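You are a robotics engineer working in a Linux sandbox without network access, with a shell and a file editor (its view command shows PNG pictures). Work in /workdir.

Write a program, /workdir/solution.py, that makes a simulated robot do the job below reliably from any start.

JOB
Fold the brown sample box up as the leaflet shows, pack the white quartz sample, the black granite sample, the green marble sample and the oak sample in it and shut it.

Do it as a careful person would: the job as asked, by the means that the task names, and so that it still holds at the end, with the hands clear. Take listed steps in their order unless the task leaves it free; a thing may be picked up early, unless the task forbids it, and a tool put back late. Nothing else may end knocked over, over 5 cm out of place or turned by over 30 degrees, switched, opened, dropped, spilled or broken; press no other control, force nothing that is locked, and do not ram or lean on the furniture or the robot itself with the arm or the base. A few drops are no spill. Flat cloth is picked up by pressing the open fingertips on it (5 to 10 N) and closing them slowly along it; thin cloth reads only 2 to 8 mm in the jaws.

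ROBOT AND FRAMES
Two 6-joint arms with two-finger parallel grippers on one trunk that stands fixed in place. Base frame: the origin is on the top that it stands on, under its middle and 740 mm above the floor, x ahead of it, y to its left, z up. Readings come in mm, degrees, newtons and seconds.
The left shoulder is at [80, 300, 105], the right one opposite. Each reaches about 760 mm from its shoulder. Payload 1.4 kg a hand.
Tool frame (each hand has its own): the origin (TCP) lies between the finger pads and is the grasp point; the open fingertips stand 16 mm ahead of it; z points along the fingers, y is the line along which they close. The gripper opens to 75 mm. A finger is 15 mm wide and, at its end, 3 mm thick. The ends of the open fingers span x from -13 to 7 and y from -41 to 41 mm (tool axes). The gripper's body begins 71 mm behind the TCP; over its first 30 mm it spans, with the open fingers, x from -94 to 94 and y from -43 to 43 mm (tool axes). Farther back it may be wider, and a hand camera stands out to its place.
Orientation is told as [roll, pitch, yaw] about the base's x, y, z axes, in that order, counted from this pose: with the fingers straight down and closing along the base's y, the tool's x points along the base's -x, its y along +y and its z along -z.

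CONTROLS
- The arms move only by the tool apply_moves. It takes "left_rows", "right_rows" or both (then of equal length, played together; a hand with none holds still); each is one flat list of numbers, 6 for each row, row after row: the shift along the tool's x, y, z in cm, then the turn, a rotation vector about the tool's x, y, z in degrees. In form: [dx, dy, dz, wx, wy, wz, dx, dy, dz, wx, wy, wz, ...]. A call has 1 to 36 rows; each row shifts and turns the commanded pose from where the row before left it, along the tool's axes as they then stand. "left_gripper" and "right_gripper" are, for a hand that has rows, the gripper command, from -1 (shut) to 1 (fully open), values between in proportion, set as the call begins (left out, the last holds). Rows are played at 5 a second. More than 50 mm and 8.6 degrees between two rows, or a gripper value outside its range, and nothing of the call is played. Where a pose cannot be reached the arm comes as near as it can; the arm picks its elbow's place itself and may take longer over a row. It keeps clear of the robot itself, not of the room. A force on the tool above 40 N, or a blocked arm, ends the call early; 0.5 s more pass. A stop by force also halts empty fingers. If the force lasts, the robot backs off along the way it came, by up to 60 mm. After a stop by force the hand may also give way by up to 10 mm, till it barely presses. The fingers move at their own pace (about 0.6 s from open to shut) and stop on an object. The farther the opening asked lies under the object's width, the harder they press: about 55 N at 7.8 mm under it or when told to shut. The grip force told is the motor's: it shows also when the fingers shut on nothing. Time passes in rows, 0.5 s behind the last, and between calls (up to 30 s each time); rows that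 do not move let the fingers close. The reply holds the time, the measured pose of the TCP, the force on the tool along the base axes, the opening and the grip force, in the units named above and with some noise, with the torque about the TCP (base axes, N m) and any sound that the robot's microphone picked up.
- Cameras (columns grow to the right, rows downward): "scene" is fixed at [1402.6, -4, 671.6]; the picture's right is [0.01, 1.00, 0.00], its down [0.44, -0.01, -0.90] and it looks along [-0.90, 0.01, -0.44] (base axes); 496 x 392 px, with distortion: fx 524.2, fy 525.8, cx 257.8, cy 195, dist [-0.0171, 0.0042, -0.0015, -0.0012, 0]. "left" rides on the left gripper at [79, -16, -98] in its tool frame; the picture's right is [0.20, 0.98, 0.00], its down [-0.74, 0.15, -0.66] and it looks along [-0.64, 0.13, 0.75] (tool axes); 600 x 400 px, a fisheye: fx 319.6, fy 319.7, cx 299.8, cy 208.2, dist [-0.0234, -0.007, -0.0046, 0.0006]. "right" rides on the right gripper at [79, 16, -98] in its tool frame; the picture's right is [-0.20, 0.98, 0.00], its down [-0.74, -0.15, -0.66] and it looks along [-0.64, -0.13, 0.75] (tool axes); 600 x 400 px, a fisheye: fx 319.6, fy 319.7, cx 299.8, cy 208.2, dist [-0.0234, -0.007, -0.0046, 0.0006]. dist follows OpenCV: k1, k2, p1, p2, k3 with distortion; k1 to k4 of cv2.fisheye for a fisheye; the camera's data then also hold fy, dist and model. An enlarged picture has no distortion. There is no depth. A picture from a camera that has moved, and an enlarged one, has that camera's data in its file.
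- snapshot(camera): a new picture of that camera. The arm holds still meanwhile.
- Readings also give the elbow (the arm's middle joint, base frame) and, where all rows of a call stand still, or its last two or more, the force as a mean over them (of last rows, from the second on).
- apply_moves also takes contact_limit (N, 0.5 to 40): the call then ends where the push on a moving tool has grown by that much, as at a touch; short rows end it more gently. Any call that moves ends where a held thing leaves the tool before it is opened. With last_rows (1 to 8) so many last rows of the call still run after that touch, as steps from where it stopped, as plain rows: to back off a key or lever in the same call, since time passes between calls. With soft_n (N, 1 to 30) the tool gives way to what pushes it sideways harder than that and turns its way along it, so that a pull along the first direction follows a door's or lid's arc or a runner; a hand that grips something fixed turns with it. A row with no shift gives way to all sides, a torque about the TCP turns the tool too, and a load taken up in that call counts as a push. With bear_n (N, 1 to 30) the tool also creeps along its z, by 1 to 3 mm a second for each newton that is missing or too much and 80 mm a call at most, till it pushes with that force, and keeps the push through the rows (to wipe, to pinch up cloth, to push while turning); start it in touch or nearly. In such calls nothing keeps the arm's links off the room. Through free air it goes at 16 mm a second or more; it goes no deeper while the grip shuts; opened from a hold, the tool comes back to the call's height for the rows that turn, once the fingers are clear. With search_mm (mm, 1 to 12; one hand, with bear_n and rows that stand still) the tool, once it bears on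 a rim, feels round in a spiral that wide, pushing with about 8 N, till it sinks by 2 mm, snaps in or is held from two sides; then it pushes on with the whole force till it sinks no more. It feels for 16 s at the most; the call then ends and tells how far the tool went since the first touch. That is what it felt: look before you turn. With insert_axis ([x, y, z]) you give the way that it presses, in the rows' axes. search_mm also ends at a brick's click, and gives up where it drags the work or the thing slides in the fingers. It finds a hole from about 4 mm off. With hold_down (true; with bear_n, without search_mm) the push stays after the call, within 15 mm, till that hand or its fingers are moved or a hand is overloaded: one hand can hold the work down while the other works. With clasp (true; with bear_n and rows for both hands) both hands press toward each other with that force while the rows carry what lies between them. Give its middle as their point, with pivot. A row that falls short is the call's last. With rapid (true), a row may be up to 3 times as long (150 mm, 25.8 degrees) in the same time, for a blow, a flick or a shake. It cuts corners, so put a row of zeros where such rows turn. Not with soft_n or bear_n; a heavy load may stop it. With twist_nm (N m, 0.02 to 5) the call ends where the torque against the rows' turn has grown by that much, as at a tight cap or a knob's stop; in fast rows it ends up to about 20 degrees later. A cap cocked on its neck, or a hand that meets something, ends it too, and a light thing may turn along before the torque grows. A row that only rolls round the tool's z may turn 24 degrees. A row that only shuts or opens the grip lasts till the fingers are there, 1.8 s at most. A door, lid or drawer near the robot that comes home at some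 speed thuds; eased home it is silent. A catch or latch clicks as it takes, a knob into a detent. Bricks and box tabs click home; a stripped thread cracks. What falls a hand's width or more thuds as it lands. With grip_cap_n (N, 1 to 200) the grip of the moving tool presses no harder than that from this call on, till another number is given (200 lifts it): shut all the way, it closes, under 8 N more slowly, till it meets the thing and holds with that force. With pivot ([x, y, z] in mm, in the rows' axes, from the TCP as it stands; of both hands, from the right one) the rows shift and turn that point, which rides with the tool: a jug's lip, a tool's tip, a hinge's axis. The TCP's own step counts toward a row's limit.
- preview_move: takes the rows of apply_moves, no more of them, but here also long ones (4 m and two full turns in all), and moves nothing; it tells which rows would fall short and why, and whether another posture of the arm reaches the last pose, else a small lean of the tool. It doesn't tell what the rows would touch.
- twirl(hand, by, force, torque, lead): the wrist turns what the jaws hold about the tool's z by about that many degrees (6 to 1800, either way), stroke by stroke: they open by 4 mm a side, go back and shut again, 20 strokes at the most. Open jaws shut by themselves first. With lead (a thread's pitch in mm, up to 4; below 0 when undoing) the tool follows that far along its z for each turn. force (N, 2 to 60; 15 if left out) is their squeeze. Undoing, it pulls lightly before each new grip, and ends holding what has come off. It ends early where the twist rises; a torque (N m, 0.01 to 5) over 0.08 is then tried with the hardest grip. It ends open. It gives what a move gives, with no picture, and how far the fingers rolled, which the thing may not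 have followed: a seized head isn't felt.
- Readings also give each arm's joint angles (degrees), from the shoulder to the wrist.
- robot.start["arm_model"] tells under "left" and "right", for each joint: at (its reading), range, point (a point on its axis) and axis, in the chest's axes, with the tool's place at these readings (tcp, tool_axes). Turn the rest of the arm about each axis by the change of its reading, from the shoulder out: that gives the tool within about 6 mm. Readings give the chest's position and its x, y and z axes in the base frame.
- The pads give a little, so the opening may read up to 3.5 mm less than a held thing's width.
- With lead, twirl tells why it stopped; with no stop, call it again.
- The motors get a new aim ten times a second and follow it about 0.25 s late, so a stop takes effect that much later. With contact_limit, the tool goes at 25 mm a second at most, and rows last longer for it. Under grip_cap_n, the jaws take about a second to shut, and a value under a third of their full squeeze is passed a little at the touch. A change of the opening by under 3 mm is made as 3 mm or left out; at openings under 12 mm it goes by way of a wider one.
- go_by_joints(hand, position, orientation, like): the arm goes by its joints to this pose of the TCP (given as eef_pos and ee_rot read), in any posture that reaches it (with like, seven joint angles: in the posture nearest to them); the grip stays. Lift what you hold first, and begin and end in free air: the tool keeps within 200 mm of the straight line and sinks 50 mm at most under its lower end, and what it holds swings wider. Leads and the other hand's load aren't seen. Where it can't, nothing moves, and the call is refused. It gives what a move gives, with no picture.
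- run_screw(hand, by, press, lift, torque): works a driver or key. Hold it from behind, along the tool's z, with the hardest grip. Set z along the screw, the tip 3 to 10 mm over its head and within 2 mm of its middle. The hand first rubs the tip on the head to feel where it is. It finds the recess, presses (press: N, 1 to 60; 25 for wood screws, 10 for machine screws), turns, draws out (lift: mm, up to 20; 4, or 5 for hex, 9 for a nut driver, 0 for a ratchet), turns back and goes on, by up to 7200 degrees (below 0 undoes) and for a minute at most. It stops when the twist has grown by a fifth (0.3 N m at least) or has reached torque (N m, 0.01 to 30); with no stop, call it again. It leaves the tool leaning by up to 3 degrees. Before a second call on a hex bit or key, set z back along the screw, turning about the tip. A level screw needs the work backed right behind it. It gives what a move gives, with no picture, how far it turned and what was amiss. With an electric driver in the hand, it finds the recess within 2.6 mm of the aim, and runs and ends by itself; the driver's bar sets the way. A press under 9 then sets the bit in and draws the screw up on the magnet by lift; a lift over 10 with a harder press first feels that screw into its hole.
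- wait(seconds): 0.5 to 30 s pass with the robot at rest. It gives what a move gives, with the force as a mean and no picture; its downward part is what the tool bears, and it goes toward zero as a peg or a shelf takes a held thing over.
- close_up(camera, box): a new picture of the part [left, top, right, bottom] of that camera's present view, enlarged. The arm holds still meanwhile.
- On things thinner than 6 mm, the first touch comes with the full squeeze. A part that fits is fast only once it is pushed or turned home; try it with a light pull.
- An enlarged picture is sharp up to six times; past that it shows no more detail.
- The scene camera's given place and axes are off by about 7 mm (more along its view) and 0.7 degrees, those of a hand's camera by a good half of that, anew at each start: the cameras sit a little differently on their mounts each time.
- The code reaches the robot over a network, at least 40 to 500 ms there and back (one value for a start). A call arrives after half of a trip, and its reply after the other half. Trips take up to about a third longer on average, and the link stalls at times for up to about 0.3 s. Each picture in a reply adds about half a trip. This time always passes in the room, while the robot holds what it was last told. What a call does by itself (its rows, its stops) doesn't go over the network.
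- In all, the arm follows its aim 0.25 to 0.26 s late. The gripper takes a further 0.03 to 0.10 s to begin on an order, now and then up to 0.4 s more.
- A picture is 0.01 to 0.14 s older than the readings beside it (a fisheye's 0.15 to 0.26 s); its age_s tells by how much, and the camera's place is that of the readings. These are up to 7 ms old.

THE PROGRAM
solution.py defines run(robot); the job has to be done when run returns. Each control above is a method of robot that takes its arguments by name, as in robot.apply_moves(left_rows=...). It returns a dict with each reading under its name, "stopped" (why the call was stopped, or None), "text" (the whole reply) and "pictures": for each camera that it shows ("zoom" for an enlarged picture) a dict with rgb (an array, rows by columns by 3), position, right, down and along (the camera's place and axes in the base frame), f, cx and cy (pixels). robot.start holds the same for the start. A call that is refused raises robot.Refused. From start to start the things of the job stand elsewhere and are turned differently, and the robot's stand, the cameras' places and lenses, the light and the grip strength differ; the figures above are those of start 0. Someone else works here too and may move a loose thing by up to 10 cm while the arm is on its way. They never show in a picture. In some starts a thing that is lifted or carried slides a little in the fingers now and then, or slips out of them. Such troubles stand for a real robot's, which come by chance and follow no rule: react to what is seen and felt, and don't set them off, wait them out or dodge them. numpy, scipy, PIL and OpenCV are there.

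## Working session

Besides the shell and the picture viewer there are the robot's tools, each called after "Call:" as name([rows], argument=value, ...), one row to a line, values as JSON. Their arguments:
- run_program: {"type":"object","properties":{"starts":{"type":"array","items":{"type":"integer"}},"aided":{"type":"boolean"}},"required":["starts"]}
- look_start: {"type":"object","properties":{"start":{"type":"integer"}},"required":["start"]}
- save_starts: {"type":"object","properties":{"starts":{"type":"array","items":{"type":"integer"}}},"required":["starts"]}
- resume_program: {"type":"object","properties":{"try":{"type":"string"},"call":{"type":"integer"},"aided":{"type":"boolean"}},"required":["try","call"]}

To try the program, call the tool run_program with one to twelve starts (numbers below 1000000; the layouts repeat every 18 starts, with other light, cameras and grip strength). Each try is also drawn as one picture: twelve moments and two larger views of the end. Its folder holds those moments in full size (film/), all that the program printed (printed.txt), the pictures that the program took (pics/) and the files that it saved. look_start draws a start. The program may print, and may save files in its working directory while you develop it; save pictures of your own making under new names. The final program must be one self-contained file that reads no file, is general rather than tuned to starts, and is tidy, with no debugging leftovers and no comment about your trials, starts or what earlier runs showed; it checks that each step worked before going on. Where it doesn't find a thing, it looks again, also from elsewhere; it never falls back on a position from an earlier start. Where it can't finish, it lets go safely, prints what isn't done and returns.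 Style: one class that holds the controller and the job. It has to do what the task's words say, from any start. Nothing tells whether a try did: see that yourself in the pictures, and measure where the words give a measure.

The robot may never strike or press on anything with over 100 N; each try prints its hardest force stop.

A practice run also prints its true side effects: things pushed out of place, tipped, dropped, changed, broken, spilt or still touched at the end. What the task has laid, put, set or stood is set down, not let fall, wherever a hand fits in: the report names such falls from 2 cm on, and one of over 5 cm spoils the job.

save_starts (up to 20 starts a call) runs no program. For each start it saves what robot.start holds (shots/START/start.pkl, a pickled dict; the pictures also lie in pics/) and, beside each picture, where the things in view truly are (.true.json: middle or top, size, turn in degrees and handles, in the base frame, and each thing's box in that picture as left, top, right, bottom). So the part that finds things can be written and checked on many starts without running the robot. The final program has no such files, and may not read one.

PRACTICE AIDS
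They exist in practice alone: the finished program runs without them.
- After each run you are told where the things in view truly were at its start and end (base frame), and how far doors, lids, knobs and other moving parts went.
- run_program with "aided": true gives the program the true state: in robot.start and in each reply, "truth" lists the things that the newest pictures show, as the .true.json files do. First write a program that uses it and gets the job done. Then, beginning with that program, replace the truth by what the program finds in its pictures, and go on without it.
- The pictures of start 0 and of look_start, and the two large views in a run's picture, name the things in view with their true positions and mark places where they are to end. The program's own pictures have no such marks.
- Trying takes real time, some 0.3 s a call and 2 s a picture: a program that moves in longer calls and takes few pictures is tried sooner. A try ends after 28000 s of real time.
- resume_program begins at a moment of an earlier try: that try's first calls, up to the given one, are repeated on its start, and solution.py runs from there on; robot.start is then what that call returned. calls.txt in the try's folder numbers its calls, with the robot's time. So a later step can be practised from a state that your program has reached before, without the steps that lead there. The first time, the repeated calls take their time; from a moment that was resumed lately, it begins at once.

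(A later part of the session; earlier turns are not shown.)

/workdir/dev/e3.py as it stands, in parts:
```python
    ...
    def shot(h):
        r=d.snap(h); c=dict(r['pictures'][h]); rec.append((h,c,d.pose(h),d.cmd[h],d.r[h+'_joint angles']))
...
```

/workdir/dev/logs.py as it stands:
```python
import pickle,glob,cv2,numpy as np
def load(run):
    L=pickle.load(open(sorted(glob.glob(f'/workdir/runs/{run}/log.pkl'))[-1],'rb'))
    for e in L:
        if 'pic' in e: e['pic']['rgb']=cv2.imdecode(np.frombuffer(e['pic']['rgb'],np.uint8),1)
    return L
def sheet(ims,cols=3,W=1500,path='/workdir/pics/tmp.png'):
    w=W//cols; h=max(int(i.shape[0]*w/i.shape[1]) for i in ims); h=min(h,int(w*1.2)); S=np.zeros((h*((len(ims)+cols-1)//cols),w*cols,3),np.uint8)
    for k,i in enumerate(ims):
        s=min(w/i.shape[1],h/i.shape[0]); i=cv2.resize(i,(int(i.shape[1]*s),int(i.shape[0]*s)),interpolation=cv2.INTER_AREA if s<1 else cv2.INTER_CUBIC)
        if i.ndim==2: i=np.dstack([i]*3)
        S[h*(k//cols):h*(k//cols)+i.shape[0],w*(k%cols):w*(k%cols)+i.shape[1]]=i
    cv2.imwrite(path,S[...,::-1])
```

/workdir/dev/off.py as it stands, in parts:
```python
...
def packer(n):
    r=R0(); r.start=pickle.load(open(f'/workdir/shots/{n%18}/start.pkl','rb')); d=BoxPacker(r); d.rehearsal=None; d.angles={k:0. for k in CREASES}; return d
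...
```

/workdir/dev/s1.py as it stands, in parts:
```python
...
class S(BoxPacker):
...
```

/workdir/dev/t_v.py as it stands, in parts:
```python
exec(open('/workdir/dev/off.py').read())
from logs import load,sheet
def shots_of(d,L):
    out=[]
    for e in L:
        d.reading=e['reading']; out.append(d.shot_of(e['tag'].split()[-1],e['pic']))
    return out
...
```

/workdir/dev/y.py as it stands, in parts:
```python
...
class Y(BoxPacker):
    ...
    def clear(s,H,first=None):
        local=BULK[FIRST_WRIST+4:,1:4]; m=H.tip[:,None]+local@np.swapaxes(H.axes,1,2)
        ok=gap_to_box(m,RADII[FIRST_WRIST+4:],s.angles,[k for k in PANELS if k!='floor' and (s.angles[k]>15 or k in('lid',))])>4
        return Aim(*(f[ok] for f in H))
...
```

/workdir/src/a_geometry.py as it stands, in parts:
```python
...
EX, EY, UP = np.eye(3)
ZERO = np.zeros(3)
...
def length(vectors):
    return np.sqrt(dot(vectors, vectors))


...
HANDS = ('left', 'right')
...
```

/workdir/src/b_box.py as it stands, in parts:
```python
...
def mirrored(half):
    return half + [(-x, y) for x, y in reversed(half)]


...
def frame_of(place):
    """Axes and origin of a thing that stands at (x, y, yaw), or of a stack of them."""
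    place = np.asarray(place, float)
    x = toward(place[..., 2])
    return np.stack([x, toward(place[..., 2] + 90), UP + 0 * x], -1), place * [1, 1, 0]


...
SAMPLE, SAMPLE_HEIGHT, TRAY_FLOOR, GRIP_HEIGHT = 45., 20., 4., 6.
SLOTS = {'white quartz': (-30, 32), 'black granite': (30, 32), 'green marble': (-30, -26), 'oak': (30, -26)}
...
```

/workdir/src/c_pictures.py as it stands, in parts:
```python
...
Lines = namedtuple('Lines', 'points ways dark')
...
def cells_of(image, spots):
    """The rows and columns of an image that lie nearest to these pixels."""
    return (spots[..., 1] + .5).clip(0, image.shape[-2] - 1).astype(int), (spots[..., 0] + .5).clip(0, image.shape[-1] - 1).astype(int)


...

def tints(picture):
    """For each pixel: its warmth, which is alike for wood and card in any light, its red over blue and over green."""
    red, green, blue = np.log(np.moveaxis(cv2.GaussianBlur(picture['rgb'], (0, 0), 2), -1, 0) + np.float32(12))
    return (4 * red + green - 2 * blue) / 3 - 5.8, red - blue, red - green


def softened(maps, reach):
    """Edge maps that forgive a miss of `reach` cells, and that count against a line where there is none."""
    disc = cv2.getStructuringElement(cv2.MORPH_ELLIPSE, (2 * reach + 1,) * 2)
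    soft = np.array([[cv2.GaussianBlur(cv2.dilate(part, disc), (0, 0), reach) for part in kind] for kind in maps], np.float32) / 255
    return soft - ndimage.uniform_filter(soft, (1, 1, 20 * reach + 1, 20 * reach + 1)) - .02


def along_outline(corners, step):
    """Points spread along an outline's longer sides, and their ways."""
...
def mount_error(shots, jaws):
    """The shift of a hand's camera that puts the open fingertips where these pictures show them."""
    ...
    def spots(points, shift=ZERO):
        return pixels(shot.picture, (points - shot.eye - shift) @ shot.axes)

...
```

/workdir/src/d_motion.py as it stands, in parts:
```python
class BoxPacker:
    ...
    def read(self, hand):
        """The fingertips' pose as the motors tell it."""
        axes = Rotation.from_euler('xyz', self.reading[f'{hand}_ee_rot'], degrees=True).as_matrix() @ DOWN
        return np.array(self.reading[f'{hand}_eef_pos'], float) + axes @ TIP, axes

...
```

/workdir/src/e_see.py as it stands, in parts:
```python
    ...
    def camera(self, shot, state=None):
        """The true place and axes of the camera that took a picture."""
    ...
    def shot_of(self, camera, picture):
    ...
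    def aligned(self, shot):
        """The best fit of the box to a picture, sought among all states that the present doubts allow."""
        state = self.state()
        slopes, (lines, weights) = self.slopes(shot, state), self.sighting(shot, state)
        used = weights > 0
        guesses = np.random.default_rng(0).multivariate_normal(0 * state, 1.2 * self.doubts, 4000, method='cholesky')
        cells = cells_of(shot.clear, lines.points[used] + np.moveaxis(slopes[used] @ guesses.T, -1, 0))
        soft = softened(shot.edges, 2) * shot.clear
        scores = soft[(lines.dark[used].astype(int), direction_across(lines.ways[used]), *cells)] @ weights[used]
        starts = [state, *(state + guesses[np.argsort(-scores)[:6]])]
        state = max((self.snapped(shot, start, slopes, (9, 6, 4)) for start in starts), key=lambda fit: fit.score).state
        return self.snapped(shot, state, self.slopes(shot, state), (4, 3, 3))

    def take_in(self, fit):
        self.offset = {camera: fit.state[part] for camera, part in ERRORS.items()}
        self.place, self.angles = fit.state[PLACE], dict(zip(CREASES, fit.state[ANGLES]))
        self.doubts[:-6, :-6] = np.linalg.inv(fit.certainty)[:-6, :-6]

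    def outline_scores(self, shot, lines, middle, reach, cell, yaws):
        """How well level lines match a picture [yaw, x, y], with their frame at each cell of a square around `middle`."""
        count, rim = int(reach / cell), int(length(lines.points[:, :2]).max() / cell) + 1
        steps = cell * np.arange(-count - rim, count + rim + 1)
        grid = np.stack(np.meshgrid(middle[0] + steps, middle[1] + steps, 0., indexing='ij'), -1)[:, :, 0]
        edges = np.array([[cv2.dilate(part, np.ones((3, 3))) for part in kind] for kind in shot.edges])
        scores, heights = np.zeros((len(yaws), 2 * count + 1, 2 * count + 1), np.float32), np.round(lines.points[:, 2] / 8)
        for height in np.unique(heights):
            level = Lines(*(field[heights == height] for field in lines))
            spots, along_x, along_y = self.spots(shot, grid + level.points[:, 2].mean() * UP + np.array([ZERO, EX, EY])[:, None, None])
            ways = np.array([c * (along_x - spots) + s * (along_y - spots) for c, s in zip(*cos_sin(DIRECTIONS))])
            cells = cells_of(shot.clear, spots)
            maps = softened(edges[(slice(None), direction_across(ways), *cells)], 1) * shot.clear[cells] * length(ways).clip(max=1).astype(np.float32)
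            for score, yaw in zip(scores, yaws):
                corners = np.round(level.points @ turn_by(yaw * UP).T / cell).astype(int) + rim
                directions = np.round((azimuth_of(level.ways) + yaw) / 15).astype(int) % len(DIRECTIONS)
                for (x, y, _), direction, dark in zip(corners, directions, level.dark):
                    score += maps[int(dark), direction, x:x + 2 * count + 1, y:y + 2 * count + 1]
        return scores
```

View /workdir/pics/tmp.png

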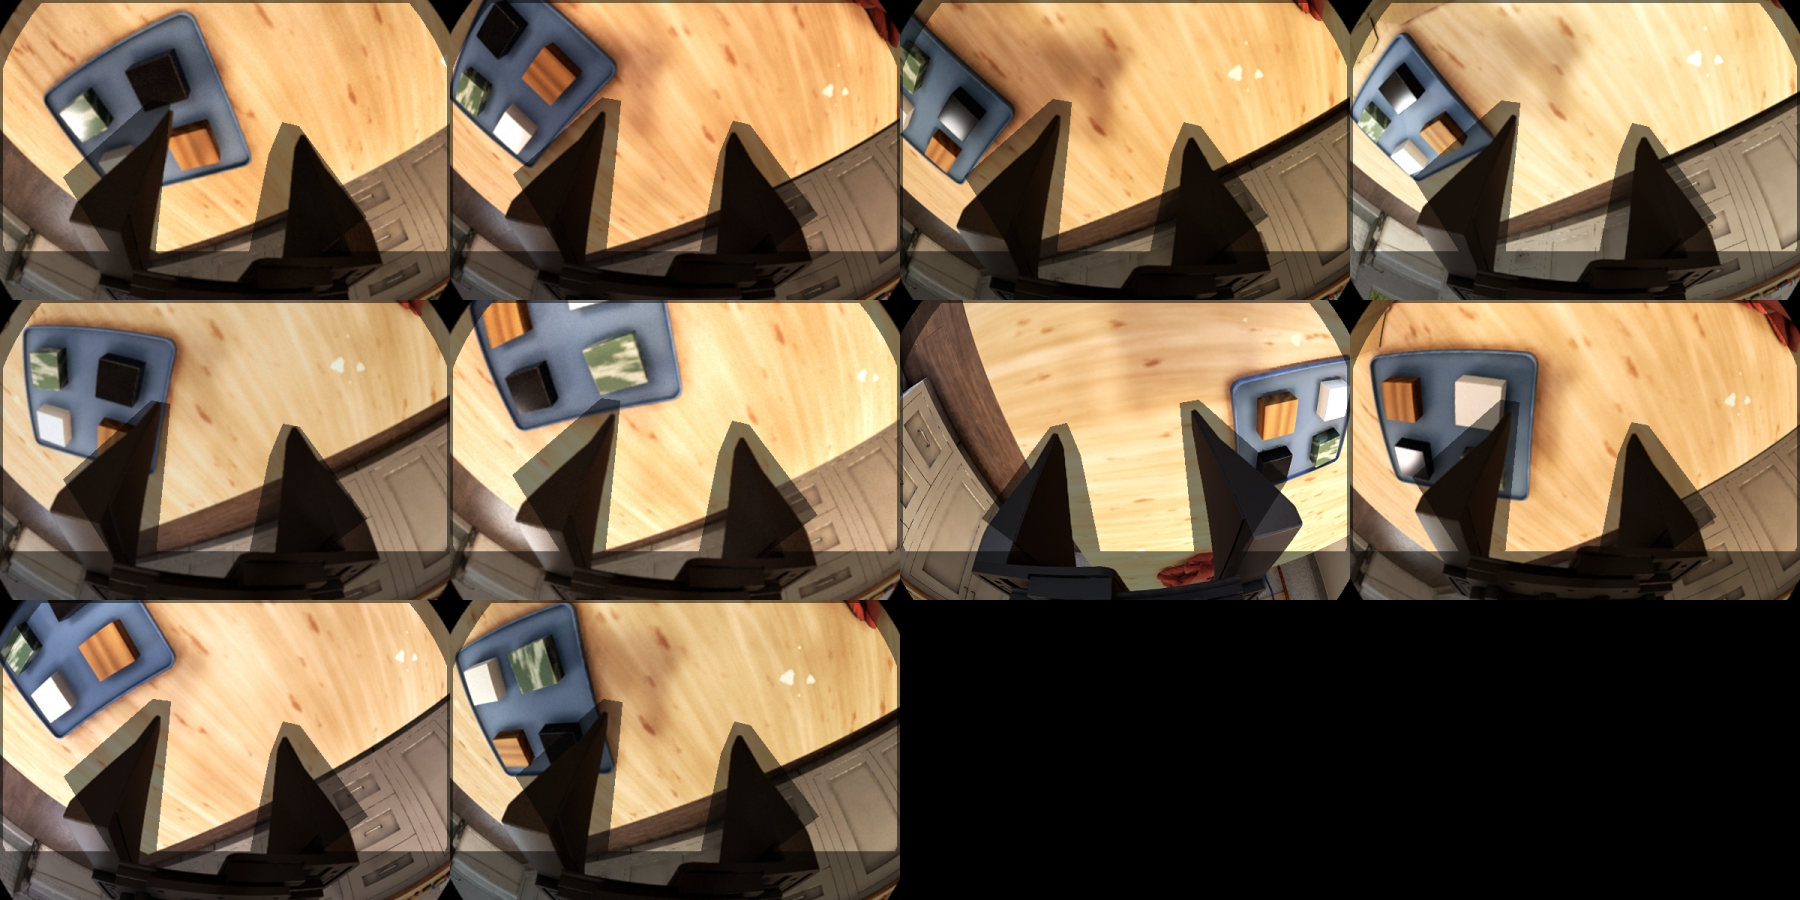

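```bash
cd /workdir; cat >> src/c_pictures.py <<'E'


def sample_lines():
    corners = mirrored([(SAMPLE / 2, -SAMPLE / 2), (SAMPLE / 2, SAMPLE / 2)])
    rows = [(point + (TRAY_FLOOR + height) * UP, way, False) for point, way in along_outline(corners, 9) for height in (0, SAMPLE_HEIGHT)]
    return Lines(*map(np.array, zip(*rows)))
E
cat > dev/t_w.py <<'E'
exec(open('/workdir/dev/t_v.py').read().split("if __name__")[0])
def cal(d,L,S):
    b=L[0]['things']['box']; tp=np.array([*b['centre'][:2],b['yaw']],float)
    for h in HANDS:
        m=mount_error([s for s in S if s.camera==h],75.2); d.mount[h]=ZERO if m is None else m
    d.place=tp
    for k in [5,8,6,9,0,7,10,3,4]:
        if k<len(S):
            f=d.aligned(S[k])
            if f.match>.2: d.take_in(f)
def peaks(d,S,mid,reach):
    yaws=np.arange(0,90,5.); each=[d.outline_scores(s,sample_lines(),mid,reach,2.5,yaws) for s in S]; sc=sum(each); best=sc.max(0)
    pk=np.argwhere(best==ndimage.maximum_filter(best,25)); pk=pk[np.argsort(-best[tuple(pk.T)])][:6]
    for i,j in pk:
        k=sc[:,i,j].argmax(); p=np.array([*(mid+2.5*(np.array([i,j])-len(best)//2)),yaws[k]]); B,o=frame_of(p)
        top=o+np.array([(x,y,24) for x in range(-15,16,5) for y in range(-15,16,5)])@B.T; cols=[]
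        for s in S:
            c=cells_of(s.clear,d.spots(s,top))
            if s.clear[c].mean()>.6:
                r,g,b=np.log(np.percentile(s.picture['rgb'][c][s.clear[c]>0],25,axis=0)+12); cols.append(((r+g+b)/3,r-b,r-g))
        near=[(k_,round(length(p[:2]-t['centre'][:2])),round((p[2]-t['yaw']+45)%90-45)) for k_,t in d.TT.items() if k_.endswith('sample') and length(p[:2]-t['centre'][:2])<20]
        print('   %.1f'%best[i,j],[round(float(e[k,i,j])) for e in each],near,' '.join('(%.2f %.2f %.2f)'%c for c in sorted(cols)[:2]+sorted(cols)[2:][-1:]))
if __name__=='__main__':
  for n in eval('['+sys.argv[1]+']'):
    d=packer(n); S0=[d.shot_of(h,d.reading['pictures'][h]) for h in HANDS]; L=load(f'060_start{n}'); S=shots_of(d,L); cal(d,L,S); d.TT=L[-1]['things']; t=time.time()
    print(n); peaks(d,S0+S[1:],np.array(d.TT['blue sample tray']['centre'][:2]),180); print(time.time()-t)
E
OMP_NUM_THREADS=1 python3 dev/t_w.py 0,3,5 > /tmp/a.txt 2>&1 & OMP_NUM_THREADS=1 python3 dev/t_w.py 7,9,13; wait; cat /tmp/a.txt
```

```text
7
   23.0 [13, 0, 7, 0, 4, 1, 0, -2, 0, 0] [('black granite sample', 2, 1)] (3.22 0.39 0.26) (3.75 0.53 0.29) (5.28 0.25 0.15)
   17.7 [7, 0, 6, 0, 3, 1, 0, 0, 0, 0] [('oak sample', 4, 5)] (5.05 0.93 0.37) (5.05 0.86 0.29) (5.23 0.76 0.25)
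   15.5 [8, 0, 3, 0, 4, 2, 0, -1, 0, 0] [('white quartz sample', 3, -4)] (4.94 0.01 0.02) (5.32 0.02 0.02) (5.58 0.00 0.00)
   13.0 [3, 0, 1, 0, 9, 1, 0, 0, 0, -1] [('green marble sample', 1, -2)] (3.79 0.20 0.11) (4.70 -0.01 0.01) (5.51 0.16 0.05)
   12.8 [6, 0, 4, 0, 2, 1, 0, -1, 0, -1] [] (3.61 1.29 0.60) (4.00 1.21 0.51) (5.24 -0.09 -0.02)
   4.1 [0, 0, 0, 0, 2, 1, 0, 1, 0, 0] [] (4.10 -0.08 -0.03) (4.50 -0.15 -0.13) (5.42 0.37 0.12)
0.6766157150268555
9
   29.9 [3, 0, 5, 0, 2, 3, 7, 0, 0, 3, 0, 8] [('black granite sample', 11, -2)] (3.67 0.30 0.17) (3.72 0.27 0.14) (4.07 0.48 0.26)
   20.6 [3, 0, 3, 0, 1, 3, 3, 0, 0, 3, -1, 5] [('oak sample', 13, -3)] (4.89 1.03 0.40) (4.92 1.00 0.38) (5.09 0.83 0.31)
   19.9 [2, 1, 3, 1, 1, 2, 3, 0, 0, 4, 3, 0] [('green marble sample', 12, 5)] (4.91 0.34 -0.01) (4.98 0.28 0.03) (5.45 0.07 -0.04)
   13.4 [0, 0, 1, 0, 2, 1, 6, 0, 0, 0, 1, 3] [] (4.64 0.27 0.17) (5.09 0.71 0.24) (5.31 0.52 0.15)
   11.8 [2, 0, 2, -1, 1, 0, 2, 0, 0, 2, 3, 0] [('white quartz sample', 13, -7)] (3.66 0.71 0.34) (5.34 -0.07 -0.03) (5.58 0.00 0.00)
   8.5 [0, 0, 0, 0, 1, 1, 3, 0, 1, 0, 0, 1] [] (5.03 0.76 0.27) (5.03 0.75 0.26) (5.28 0.55 0.16)
1.0472996234893799
13
   9.6 [0, 1, 0, 7, 0, 0, 0, 0, 2, 0, 0, 0] [('black granite sample', 6, 8)] (4.07 0.49 0.24) (4.22 0.38 0.19) (5.37 0.43 0.16)
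   8.0 [0, 8, 0, 0, 0, 0, 0, 0, 0, 0, 0, 0] [('oak sample', 20, -3)] (5.11 0.89 0.35)
   7.3 [0, 1, 0, 0, 0, 0, 0, 2, 3, 0, 0, 2] [('green marble sample', 11, 0)] (5.02 0.15 -0.03) (5.15 0.25 -0.04) (5.45 0.32 0.06)
   5.5 [0, 3, 0, 3, 0, 0, 0, 0, 0, 0, 0, 0] [] (2.96 -0.26 -0.11) (4.95 0.10 0.08)
   5.3 [0, 1, 0, 0, 0, 0, 0, 2, 2, 0, 0, 1] [] (3.80 0.05 -0.17) (4.19 0.03 -0.16) (4.35 0.14 -0.07)
   4.8 [0, 1, 0, 4, 0, 0, 0, -1, 0, 0, 0, -1] [] (3.12 0.00 0.04) (4.05 0.33 0.18) (5.20 0.38 0.16)
0.9179635047912598
0
   22.1 [8, 0, 7, 0, 4, 1, 0, 0, 0, 0, 2, 0] [('black granite sample', 4, -1)] (3.05 0.50 0.34) (3.20 0.39 0.30) (4.01 0.38 0.16)
   18.6 [7, 0, 5, 0, 3, 1, 0, 0, 0, 0, 2, 0] [('oak sample', 1, 3)] (4.80 1.06 0.46) (4.81 1.03 0.48) (4.96 0.99 0.37)
   18.2 [7, 0, 3, 0, 3, 2, 0, 0, 0, 0, 2, 0] [('green marble sample', 1, 6)] (4.71 0.30 -0.05) (4.91 0.27 -0.05) (5.30 0.11 0.00)
   9.9 [4, 0, 3, 0, 2, 0, 0, 0, 0, 0, 0, 0] [] (2.98 -0.15 -0.11) (4.53 -0.21 -0.08) (4.85 -0.16 -0.07)
   6.2 [0, 0, 2, 0, 2, 2, 0, 0, 0, 0, 0, 0] [('white quartz sample', 3, -1)] (5.47 0.13 0.04) (5.49 0.15 0.06) (5.58 0.00 0.00)
   4.3 [3, 0, 2, 0, 1, 0, 0, -1, 0, 0, 0, 0] [] (4.94 0.46 0.18) (5.15 0.71 0.30) (5.40 0.44 0.14)
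0.8498513698577881
3
Traceback (most recent call last):
  File "/workdir/dev/t_w.py", line 26, in <module>
    print(n); peaks(d,S0+S[1:],np.array(d.TT['blue sample tray']['centre'][:2]),180); print(time.time()-t)
                                        ~~~~^^^^^^^^^^^^^^^^^^^^
KeyError: 'blue sample tray'
```

```bash
cd /workdir; python3 - <<'E'
s=open('/workdir/src/c_pictures.py').read()
s=s.replace("def softened(maps, reach):","def softened(maps, reach, around):").replace("(1, 1, 20 * reach + 1, 20 * reach + 1)","(1, 1, around, around)")
s=s.replace('''"""Edge maps that forgive a miss of `reach` cells, and that count against a line where there is none."""''','''"""Edge maps that forgive a miss of `reach` cells, less what the grain shows in the cells around."""''')
i=s.index("def tints("); j=s.index("def softened(")
s=s[:i]+'''def tints(picture):
    """For each pixel, on a log scale: its brightness, its red over blue and its red over green."""
    red, green, blue = np.log(np.moveaxis(cv2.GaussianBlur(picture['rgb'], (0, 0), 1.5), -1, 0) + np.float32(12))
    return np.stack([(red + green + blue) / 3, red - blue, red - green])


def sample_colours(bright, yellow, red):
    return {'white quartz': (bright > 5.05) & (abs(yellow) < .33), 'black granite': bright < 4.15,
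            'green marble': (red < .05) & (yellow > .1) & (bright < 5.35), 'oak': (yellow > .75) & (bright > 4.4)}


'''+s[j:]
s+='''

def square_grid(middle, count, cell):
    steps = cell * np.arange(-count, count + 1)
    return np.stack(np.meshgrid(middle[0] + steps, middle[1] + steps, 0., indexing='ij'), -1)[:, :, 0]
'''
open('/workdir/src/c_pictures.py','w').write(s)
s=open('/workdir/src/e_see.py').read()
s=s.replace("softened(shot.edges, 2)","softened(shot.edges, 2, 41)").replace("*cells)], 1) * shot.clear","*cells)], 1, int(105 / cell)) * shot.clear")
s=s.replace('''def outline_scores(self, shot, lines, middle, reach, cell, yaws):''','''def outline_scores(self, shot, lines, middle, count, cell, yaws):''')
s=s.replace('''        count, rim = int(reach / cell), int(length(lines.points[:, :2]).max() / cell) + 1
        steps = cell * np.arange(-count - rim, count + rim + 1)
        grid = np.stack(np.meshgrid(middle[0] + steps, middle[1] + steps, 0., indexing='ij'), -1)[:, :, 0]
''','''        rim = int(length(lines.points[:, :2]).max() / cell) + 1
        grid = square_grid(middle, count + rim, cell)
''')
s+='''
    def samples_in(self, shot, names, middle, reach):
        """Those of these samples that a picture shows near a point: how surely, and where."""
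        yaws, count = np.arange(0, 90, 3.), int(reach / 2)
        grid, scores = square_grid(middle, count, 2), self.outline_scores(shot, sample_lines(), middle, count, 2, yaws)
        cells = cells_of(shot.clear, self.spots(shot, square_grid(middle, count + 9, 2) + (TRAY_FLOOR + SAMPLE_HEIGHT) * UP))
        colours = sample_colours(*tints(shot.picture))
        shares = np.array([ndimage.uniform_filter(1. * (colours[name] * shot.clear)[cells], 19)[9:-9, 9:-9] for name in names])
        merits, found = scores.max(0) * shares.clip(max=.7) ** .5 * (shares > .2), {}
        while merits.max() > 2:
            which, *cell = np.unravel_index(merits.argmax(), merits.shape)
            found[names[which]] = merits.max(), np.array([*grid[(*cell,)][:2], yaws[scores[(slice(None), *cell)].argmax()]])
            merits[which], merits[:, length(grid - grid[(*cell,)]) < SAMPLE] = 0, 0
        return found
'''
open('/workdir/src/e_see.py','w').write(s)
E
cat > dev/t_w2.py <<'E'
exec(open('/workdir/dev/t_w.py').read().split("if __name__")[0])
def rep(tag,d,s,T):
    P=np.array([[*T[k+' sample']['centre'][:2],24] for k in SLOTS if k+' sample' in T])
    if not len(P): return
    vis={k:s.clear[cells_of(s.clear,d.spots(s,np.array([*T[k+' sample']['centre'][:2],24])))] for k in SLOTS if k+' sample' in T}
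    if sum(vis.values())<2: return
    f=d.samples_in(s,list(SLOTS),P.mean(0),160); o=tag+' d=%d '%length(d.camera(s)[0]-P.mean(0))
    for k in SLOTS:
        t=T.get(k+' sample'); o+='| '+k[:5]+('' if vis.get(k) else '(hid)')+' '
        if k in f and t: o+='%.0f %s %d '%(f[k][0],(f[k][1][:2]-t['centre'][:2]).round().astype(int),(f[k][1][2]-t['yaw']+45)%90-45)
    print(o)
if sys.argv[1]=='a':
  for n in range(18):
    d=packer(n); T=_truth(n)
    for h in HANDS: rep(f'{n} {h}',d,d.shot_of(h,d.reading['pictures'][h]),T)
else:
  for n in (0,3,5,7,9,13):
    d=packer(n); L=load(f'060_start{n}'); S=shots_of(d,L); cal(d,L,S)
    for s,e in list(zip(S,L))[1:]: rep(f'{n} {e["tag"]}',d,s,L[-1]['things'])
E
OMP_NUM_THREADS=1 python3 dev/t_w2.py a > /tmp/a.txt 2>&1 & OMP_NUM_THREADS=1 python3 dev/t_w2.py b; wait; cat /tmp/a.txt
```

```text
Traceback (most recent call last):
  File "/workdir/dev/t_w2.py", line 1, in <module>
    exec(open('/workdir/dev/t_w.py').read().split("if __name__")[0])
    ~~~~^^^^^^^^^^^^^^^^^^^^^^^^^^^^^^^^^^^^^^^^^^^^^^^^^^^^^^^^^^^^
  File "<string>", line 1
    exec(open('/workdir/dev/t_v.py').read().split("
                                                  ^
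SyntaxError: unterminated string literal (detected at line 1)Traceback (most recent call last):
  File "/workdir/dev/t_w2.py", line 1, in <module>
    exec(open('/workdir/dev/t_w.py').read().split("if __name__")[0])
    ~~~~^^^^^^^^^^^^^^^^^^^^^^^^^^^^^^^^^^^^^^^^^^^^^^^^^^^^^^^^^^^^
  File "<string>", line 1
    exec(open('/workdir/dev/t_v.py').read().split("
                                                  ^
SyntaxError: unterminated string literal (detected at line 1)
```

```bash
cd /workdir; python3 - <<'E'
v=open('dev/t_v.py').read().split("if __name__")[0].split('\n',1)[1]
w=open('dev/t_w.py').read(); w=w[w.index('def cal('):w.index('def peaks(')]
open('dev/off.py','a').write(v+w)
s=open('dev/t_w2.py').read().split('\n',1)[1]; open('dev/t_w2.py','w').write("exec(open('/workdir/dev/off.py').read())\n"+s)
E
OMP_NUM_THREADS=1 python3 dev/t_w2.py a > /tmp/a.txt 2>&1 & OMP_NUM_THREADS=1 python3 dev/t_w2.py b; wait; cat /tmp/a.txt
```

```text
0 survey left d=401 | white | black | green | oak 
0 survey right d=636 | white | black(hid) | green | oak(hid) 
0 survey left d=455 | white | black | green | oak 
0 survey right d=594 | white | black | green | oak 
0 view right d=425 | white(hid) | black | green | oak 
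3 survey left d=504 | white | black | green | oak 
3 survey right d=501 | white | black | green | oak 
3 survey left d=503 | white | black | green | oak(hid) 
3 survey right d=503 | white | black | green | oak 
3 view right d=371 | white(hid) | black | green(hid) | oak 
5 survey left d=545 | white | black(hid) | green(hid) | oak 
5 view left d=414 | white | black(hid) | green(hid) | oak 
5 view left d=457 | white | black(hid) | green | oak 
5 view right d=339 | white | black | green | oak 
7 survey left d=357 | white | black | green(hid) | oak 
7 survey left d=394 | white | black | green | oak 
7 survey right d=555 | white | black | green | oak 
7 view left d=508 | white | black | green | oak(hid) 
7 view right d=528 | white | black(hid) | green | oak 
9 survey left d=454 | white | black | green | oak 
9 survey right d=560 | white | black | green | oak 
9 survey left d=481 | white | black | green | oak 
9 survey right d=543 | white(hid) | black | green(hid) | oak 
9 view left d=338 | white | black | green | oak(hid) 
9 view right d=352 | white | black | green(hid) | oak 
13 view left d=554 | white(hid) | black | green | oak(hid) 
13 view right d=517 | white(hid) | black | green | oak(hid) 
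src:835: RuntimeWarning: invalid value encountered in sqrt
0 left d=251 | white(hid) | black | green | oak 
1 left d=299 | white(hid) | black | green(hid) | oak 
2 left d=274 | white | black | green | oak 
3 left d=384 | white(hid) | black | green | oak(hid) 
3 right d=380 | white(hid) | black | green(hid) | oak 
4 left d=309 | white(hid) | black | green(hid) | oak 
6 left d=208 | white | black(hid) | green(hid) | oak 
7 left d=215 | white | black | green(hid) | oak(hid) 
8 left d=321 | white(hid) | black | green | oak 
9 left d=329 | white | black | green | oak 
10 left d=286 | white | black | green | oak(hid) 
11 left d=219 | white(hid) | black | green | oak 
13 right d=327 | white | black | green | oak 
14 left d=254 | white | black | green(hid) | oak 
15 left d=259 | white | black(hid) | green | oak 
16 left d=220 | white | black(hid) | green | oak(hid) 
17 left d=276 | white | black(hid) | green | oak src:835: RuntimeWarning: invalid value encountered in sqrt
```

```bash
cd /workdir; sed -i 's/shares.clip(max=.7) \*\* .5/shares.clip(0, .7) ** .5/' src/e_see.py; OMP_NUM_THREADS=1 python3 dev/t_w2.py a > /tmp/a.txt 2>&1 & OMP_NUM_THREADS=1 python3 dev/t_w2.py b; wait; cat /tmp/a.txt
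```

```text
0 survey left d=401 | white 3 [2 2] 1 | black 8 [4 0] 1 | green 5 [2 2] 5 | oak 6 [4 0] 0 
0 survey right d=636 | white | black(hid) | green | oak(hid) 
0 survey left d=455 | white 3 [ 2 -6] -5 | black 6 [-2 -6] 1 | green 4 [-2 -4] -1 | oak 5 [ 2 -4] 0 
0 survey right d=594 | white 3 [-76 -46] 16 | black 3 [-30 -30] 22 | green | oak 3 [-4 -6] 18 
0 view right d=425 | white(hid) | black 4 [-20 -40] 31 | green 4 [-10 -12] 14 | oak 4 [-2 -4] 9 
3 survey left d=504 | white 4 [-12  14] 4 | black 4 [-22  22] 1 | green 5 [-30  26] -1 | oak 
3 survey right d=501 | white 4 [-4 -4] 4 | black 5 [-10 -10] 1 | green 4 [ -8 -10] -1 | oak 5 [-4 -4] 3 
3 survey left d=503 | white 3 [-4  8] 4 | black 2 [-4 14] 10 | green 4 [-24  18] 11 | oak(hid) 
3 survey right d=503 | white 4 [2 2] -5 | black 3 [-96 -74] -17 | green 3 [-4 -2] -1 | oak 4 [0 4] 3 
3 view right d=371 | white(hid) | black 8 [-6 -2] 1 | green(hid) | oak 7 [-2  0] 0 
5 survey left d=545 | white 3 [-4 -2] -3 | black(hid) | green(hid) 3 [-15  21] -11 | oak 3 [-7  3] -13 
5 view left d=414 | white 2 [-4  2] 3 | black(hid) 3 [-86  12] -24 | green(hid) | oak 4 [-9  3] -7 
5 view left d=457 | white | black(hid) 2 [ -86 -136] -36 | green 3 [ 5 29] -2 | oak 3 [-1  5] -1 
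5 view right d=339 | white 5 [-6 -2] -3 | black 6 [-8  4] 3 | green 7 [-7  1] -2 | oak 6 [-7 -1] -4 
7 survey left d=357 | white 9 [-18 128] -3 | black | green(hid) | oak 8 [-5  2] -1 
7 survey left d=394 | white 9 [-66  40] 9 | black 6 [-2 -4] 0 | green | oak 6 [-1 -8] -10 
7 survey right d=555 | white 3 [-10 -52] 15 | black | green 2 [-17 -27] 1 | oak 4 [-11 -12] 5 
7 view left d=508 | white 3 [-70  30] 0 | black 5 [ -84 -128] -6 | green | oak(hid) 
7 view right d=528 | white 3 [-10 -20] 3 | black(hid) 3 [  32 -106] 6 | green | oak 4 [-13 -24] 5 
9 survey left d=454 | white 4 [-57 -57] 13 | black 5 [ 8 -7] 4 | green | oak 5 [ 6 -8] 6 
9 survey right d=560 | white 4 [-67 -71] 10 | black 3 [ -8 -31] 13 | green | oak 4 [ -2 -30] 9 
9 survey left d=481 | white 4 [-65 -49] 13 | black 4 [ 2 -1] 7 | green | oak 4 [2 0] 6 
9 survey right d=543 | white(hid) | black 4 [38 11] 1 | green(hid) 2 [-14 -24] -10 | oak 4 [10 -8] 3 
9 view left d=338 | white 6 [-63 -55] 13 | black 8 [  2 -11] -5 | green | oak(hid) 3 [ -2 -20] -15 
9 view right d=352 | white | black 9 [ 2 -7] -5 | green(hid) | oak 8 [ -2 -12] -6 
13 view left d=554 | white(hid) 4 [76 21] 5 | black 3 [-8 53] 5 | green 2 [-8 51] -15 | oak(hid) 
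13 view right d=517 | white(hid) 3 [68 37] 5 | black 2 [-54 153] 23 | green | oak(hid) 
0 left d=251 | white(hid) 9 [-70 -28] 10 | black 9 [-2 10] 4 | green | oak 9 [-4 10] 3 
1 left d=299 | white(hid) 3 [ 82 -84] 4 | black 8 [2 0] 1 | green(hid) | oak 
2 left d=274 | white 8 [ 0 -5] -4 | black 8 [ 0 -1] -1 | green 6 [ 0 -3] -6 | oak 13 [ 0 -3] -5 
3 left d=384 | white(hid) 3 [-12  42] -8 | black 6 [-12  34] 1 | green 6 [-18  34] -7 | oak(hid) 
3 right d=380 | white(hid) 3 [-26 -32] 10 | black 8 [-30 -18] 7 | green(hid) | oak 8 [-18  -8] 3 
4 left d=309 | white(hid) 5 [-5 -7] -3 | black 6 [-10  -6] 0 | green(hid) | oak 8 [-10   0] 2 
6 left d=208 | white 8 [8 0] 2 | black(hid) 2 [ 144 -103] -25 | green(hid) 3 [ 7 -1] 3 | oak 12 [4 3] 1 
7 left d=215 | white 9 [4 8] -3 | black 14 [6 6] 0 | green(hid) 3 [7 7] -2 | oak(hid) 
8 left d=321 | white(hid) 5 [ 14 102] 2 | black 8 [-15   8] -1 | green 5 [ 1 -6] -3 | oak 7 [  1 -10] -5 
9 left d=329 | white 5 [-59  79] 10 | black 7 [-18  27] 10 | green 7 [-22  36] 2 | oak 
10 left d=286 | white 5 [-16   5] -4 | black 10 [-14   1] -4 | green 8 [-14   5] 0 | oak(hid) 2 [-20   3] 7 
11 left d=219 | white(hid) 2 [ 60 104] 7 | black 10 [1 2] 4 | green 9 [2 1] 2 | oak 8 [2 1] -6 
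13 right d=327 | white 6 [86  7] 5 | black 5 [-10 -11] 11 | green | oak 9 [ 4 -7] -2 
14 left d=254 | white 6 [6 0] 1 | black 2 [-10  -2] 1 | green(hid) | oak 10 [8 4] -3 
15 left d=259 | white 9 [18 -3] 4 | black(hid) 2 [ 15 -11] -5 | green | oak 15 [10 -6] 6 
16 left d=220 | white 13 [2 7] -2 | black(hid) | green 13 [-2 10] -7 | oak(hid) 2 [110  94] -6 
17 left d=276 | white 8 [-12  -2] 0 | black(hid) 3 [  0 -42] -6 | green 10 [-8  0] -2 | oak 
```

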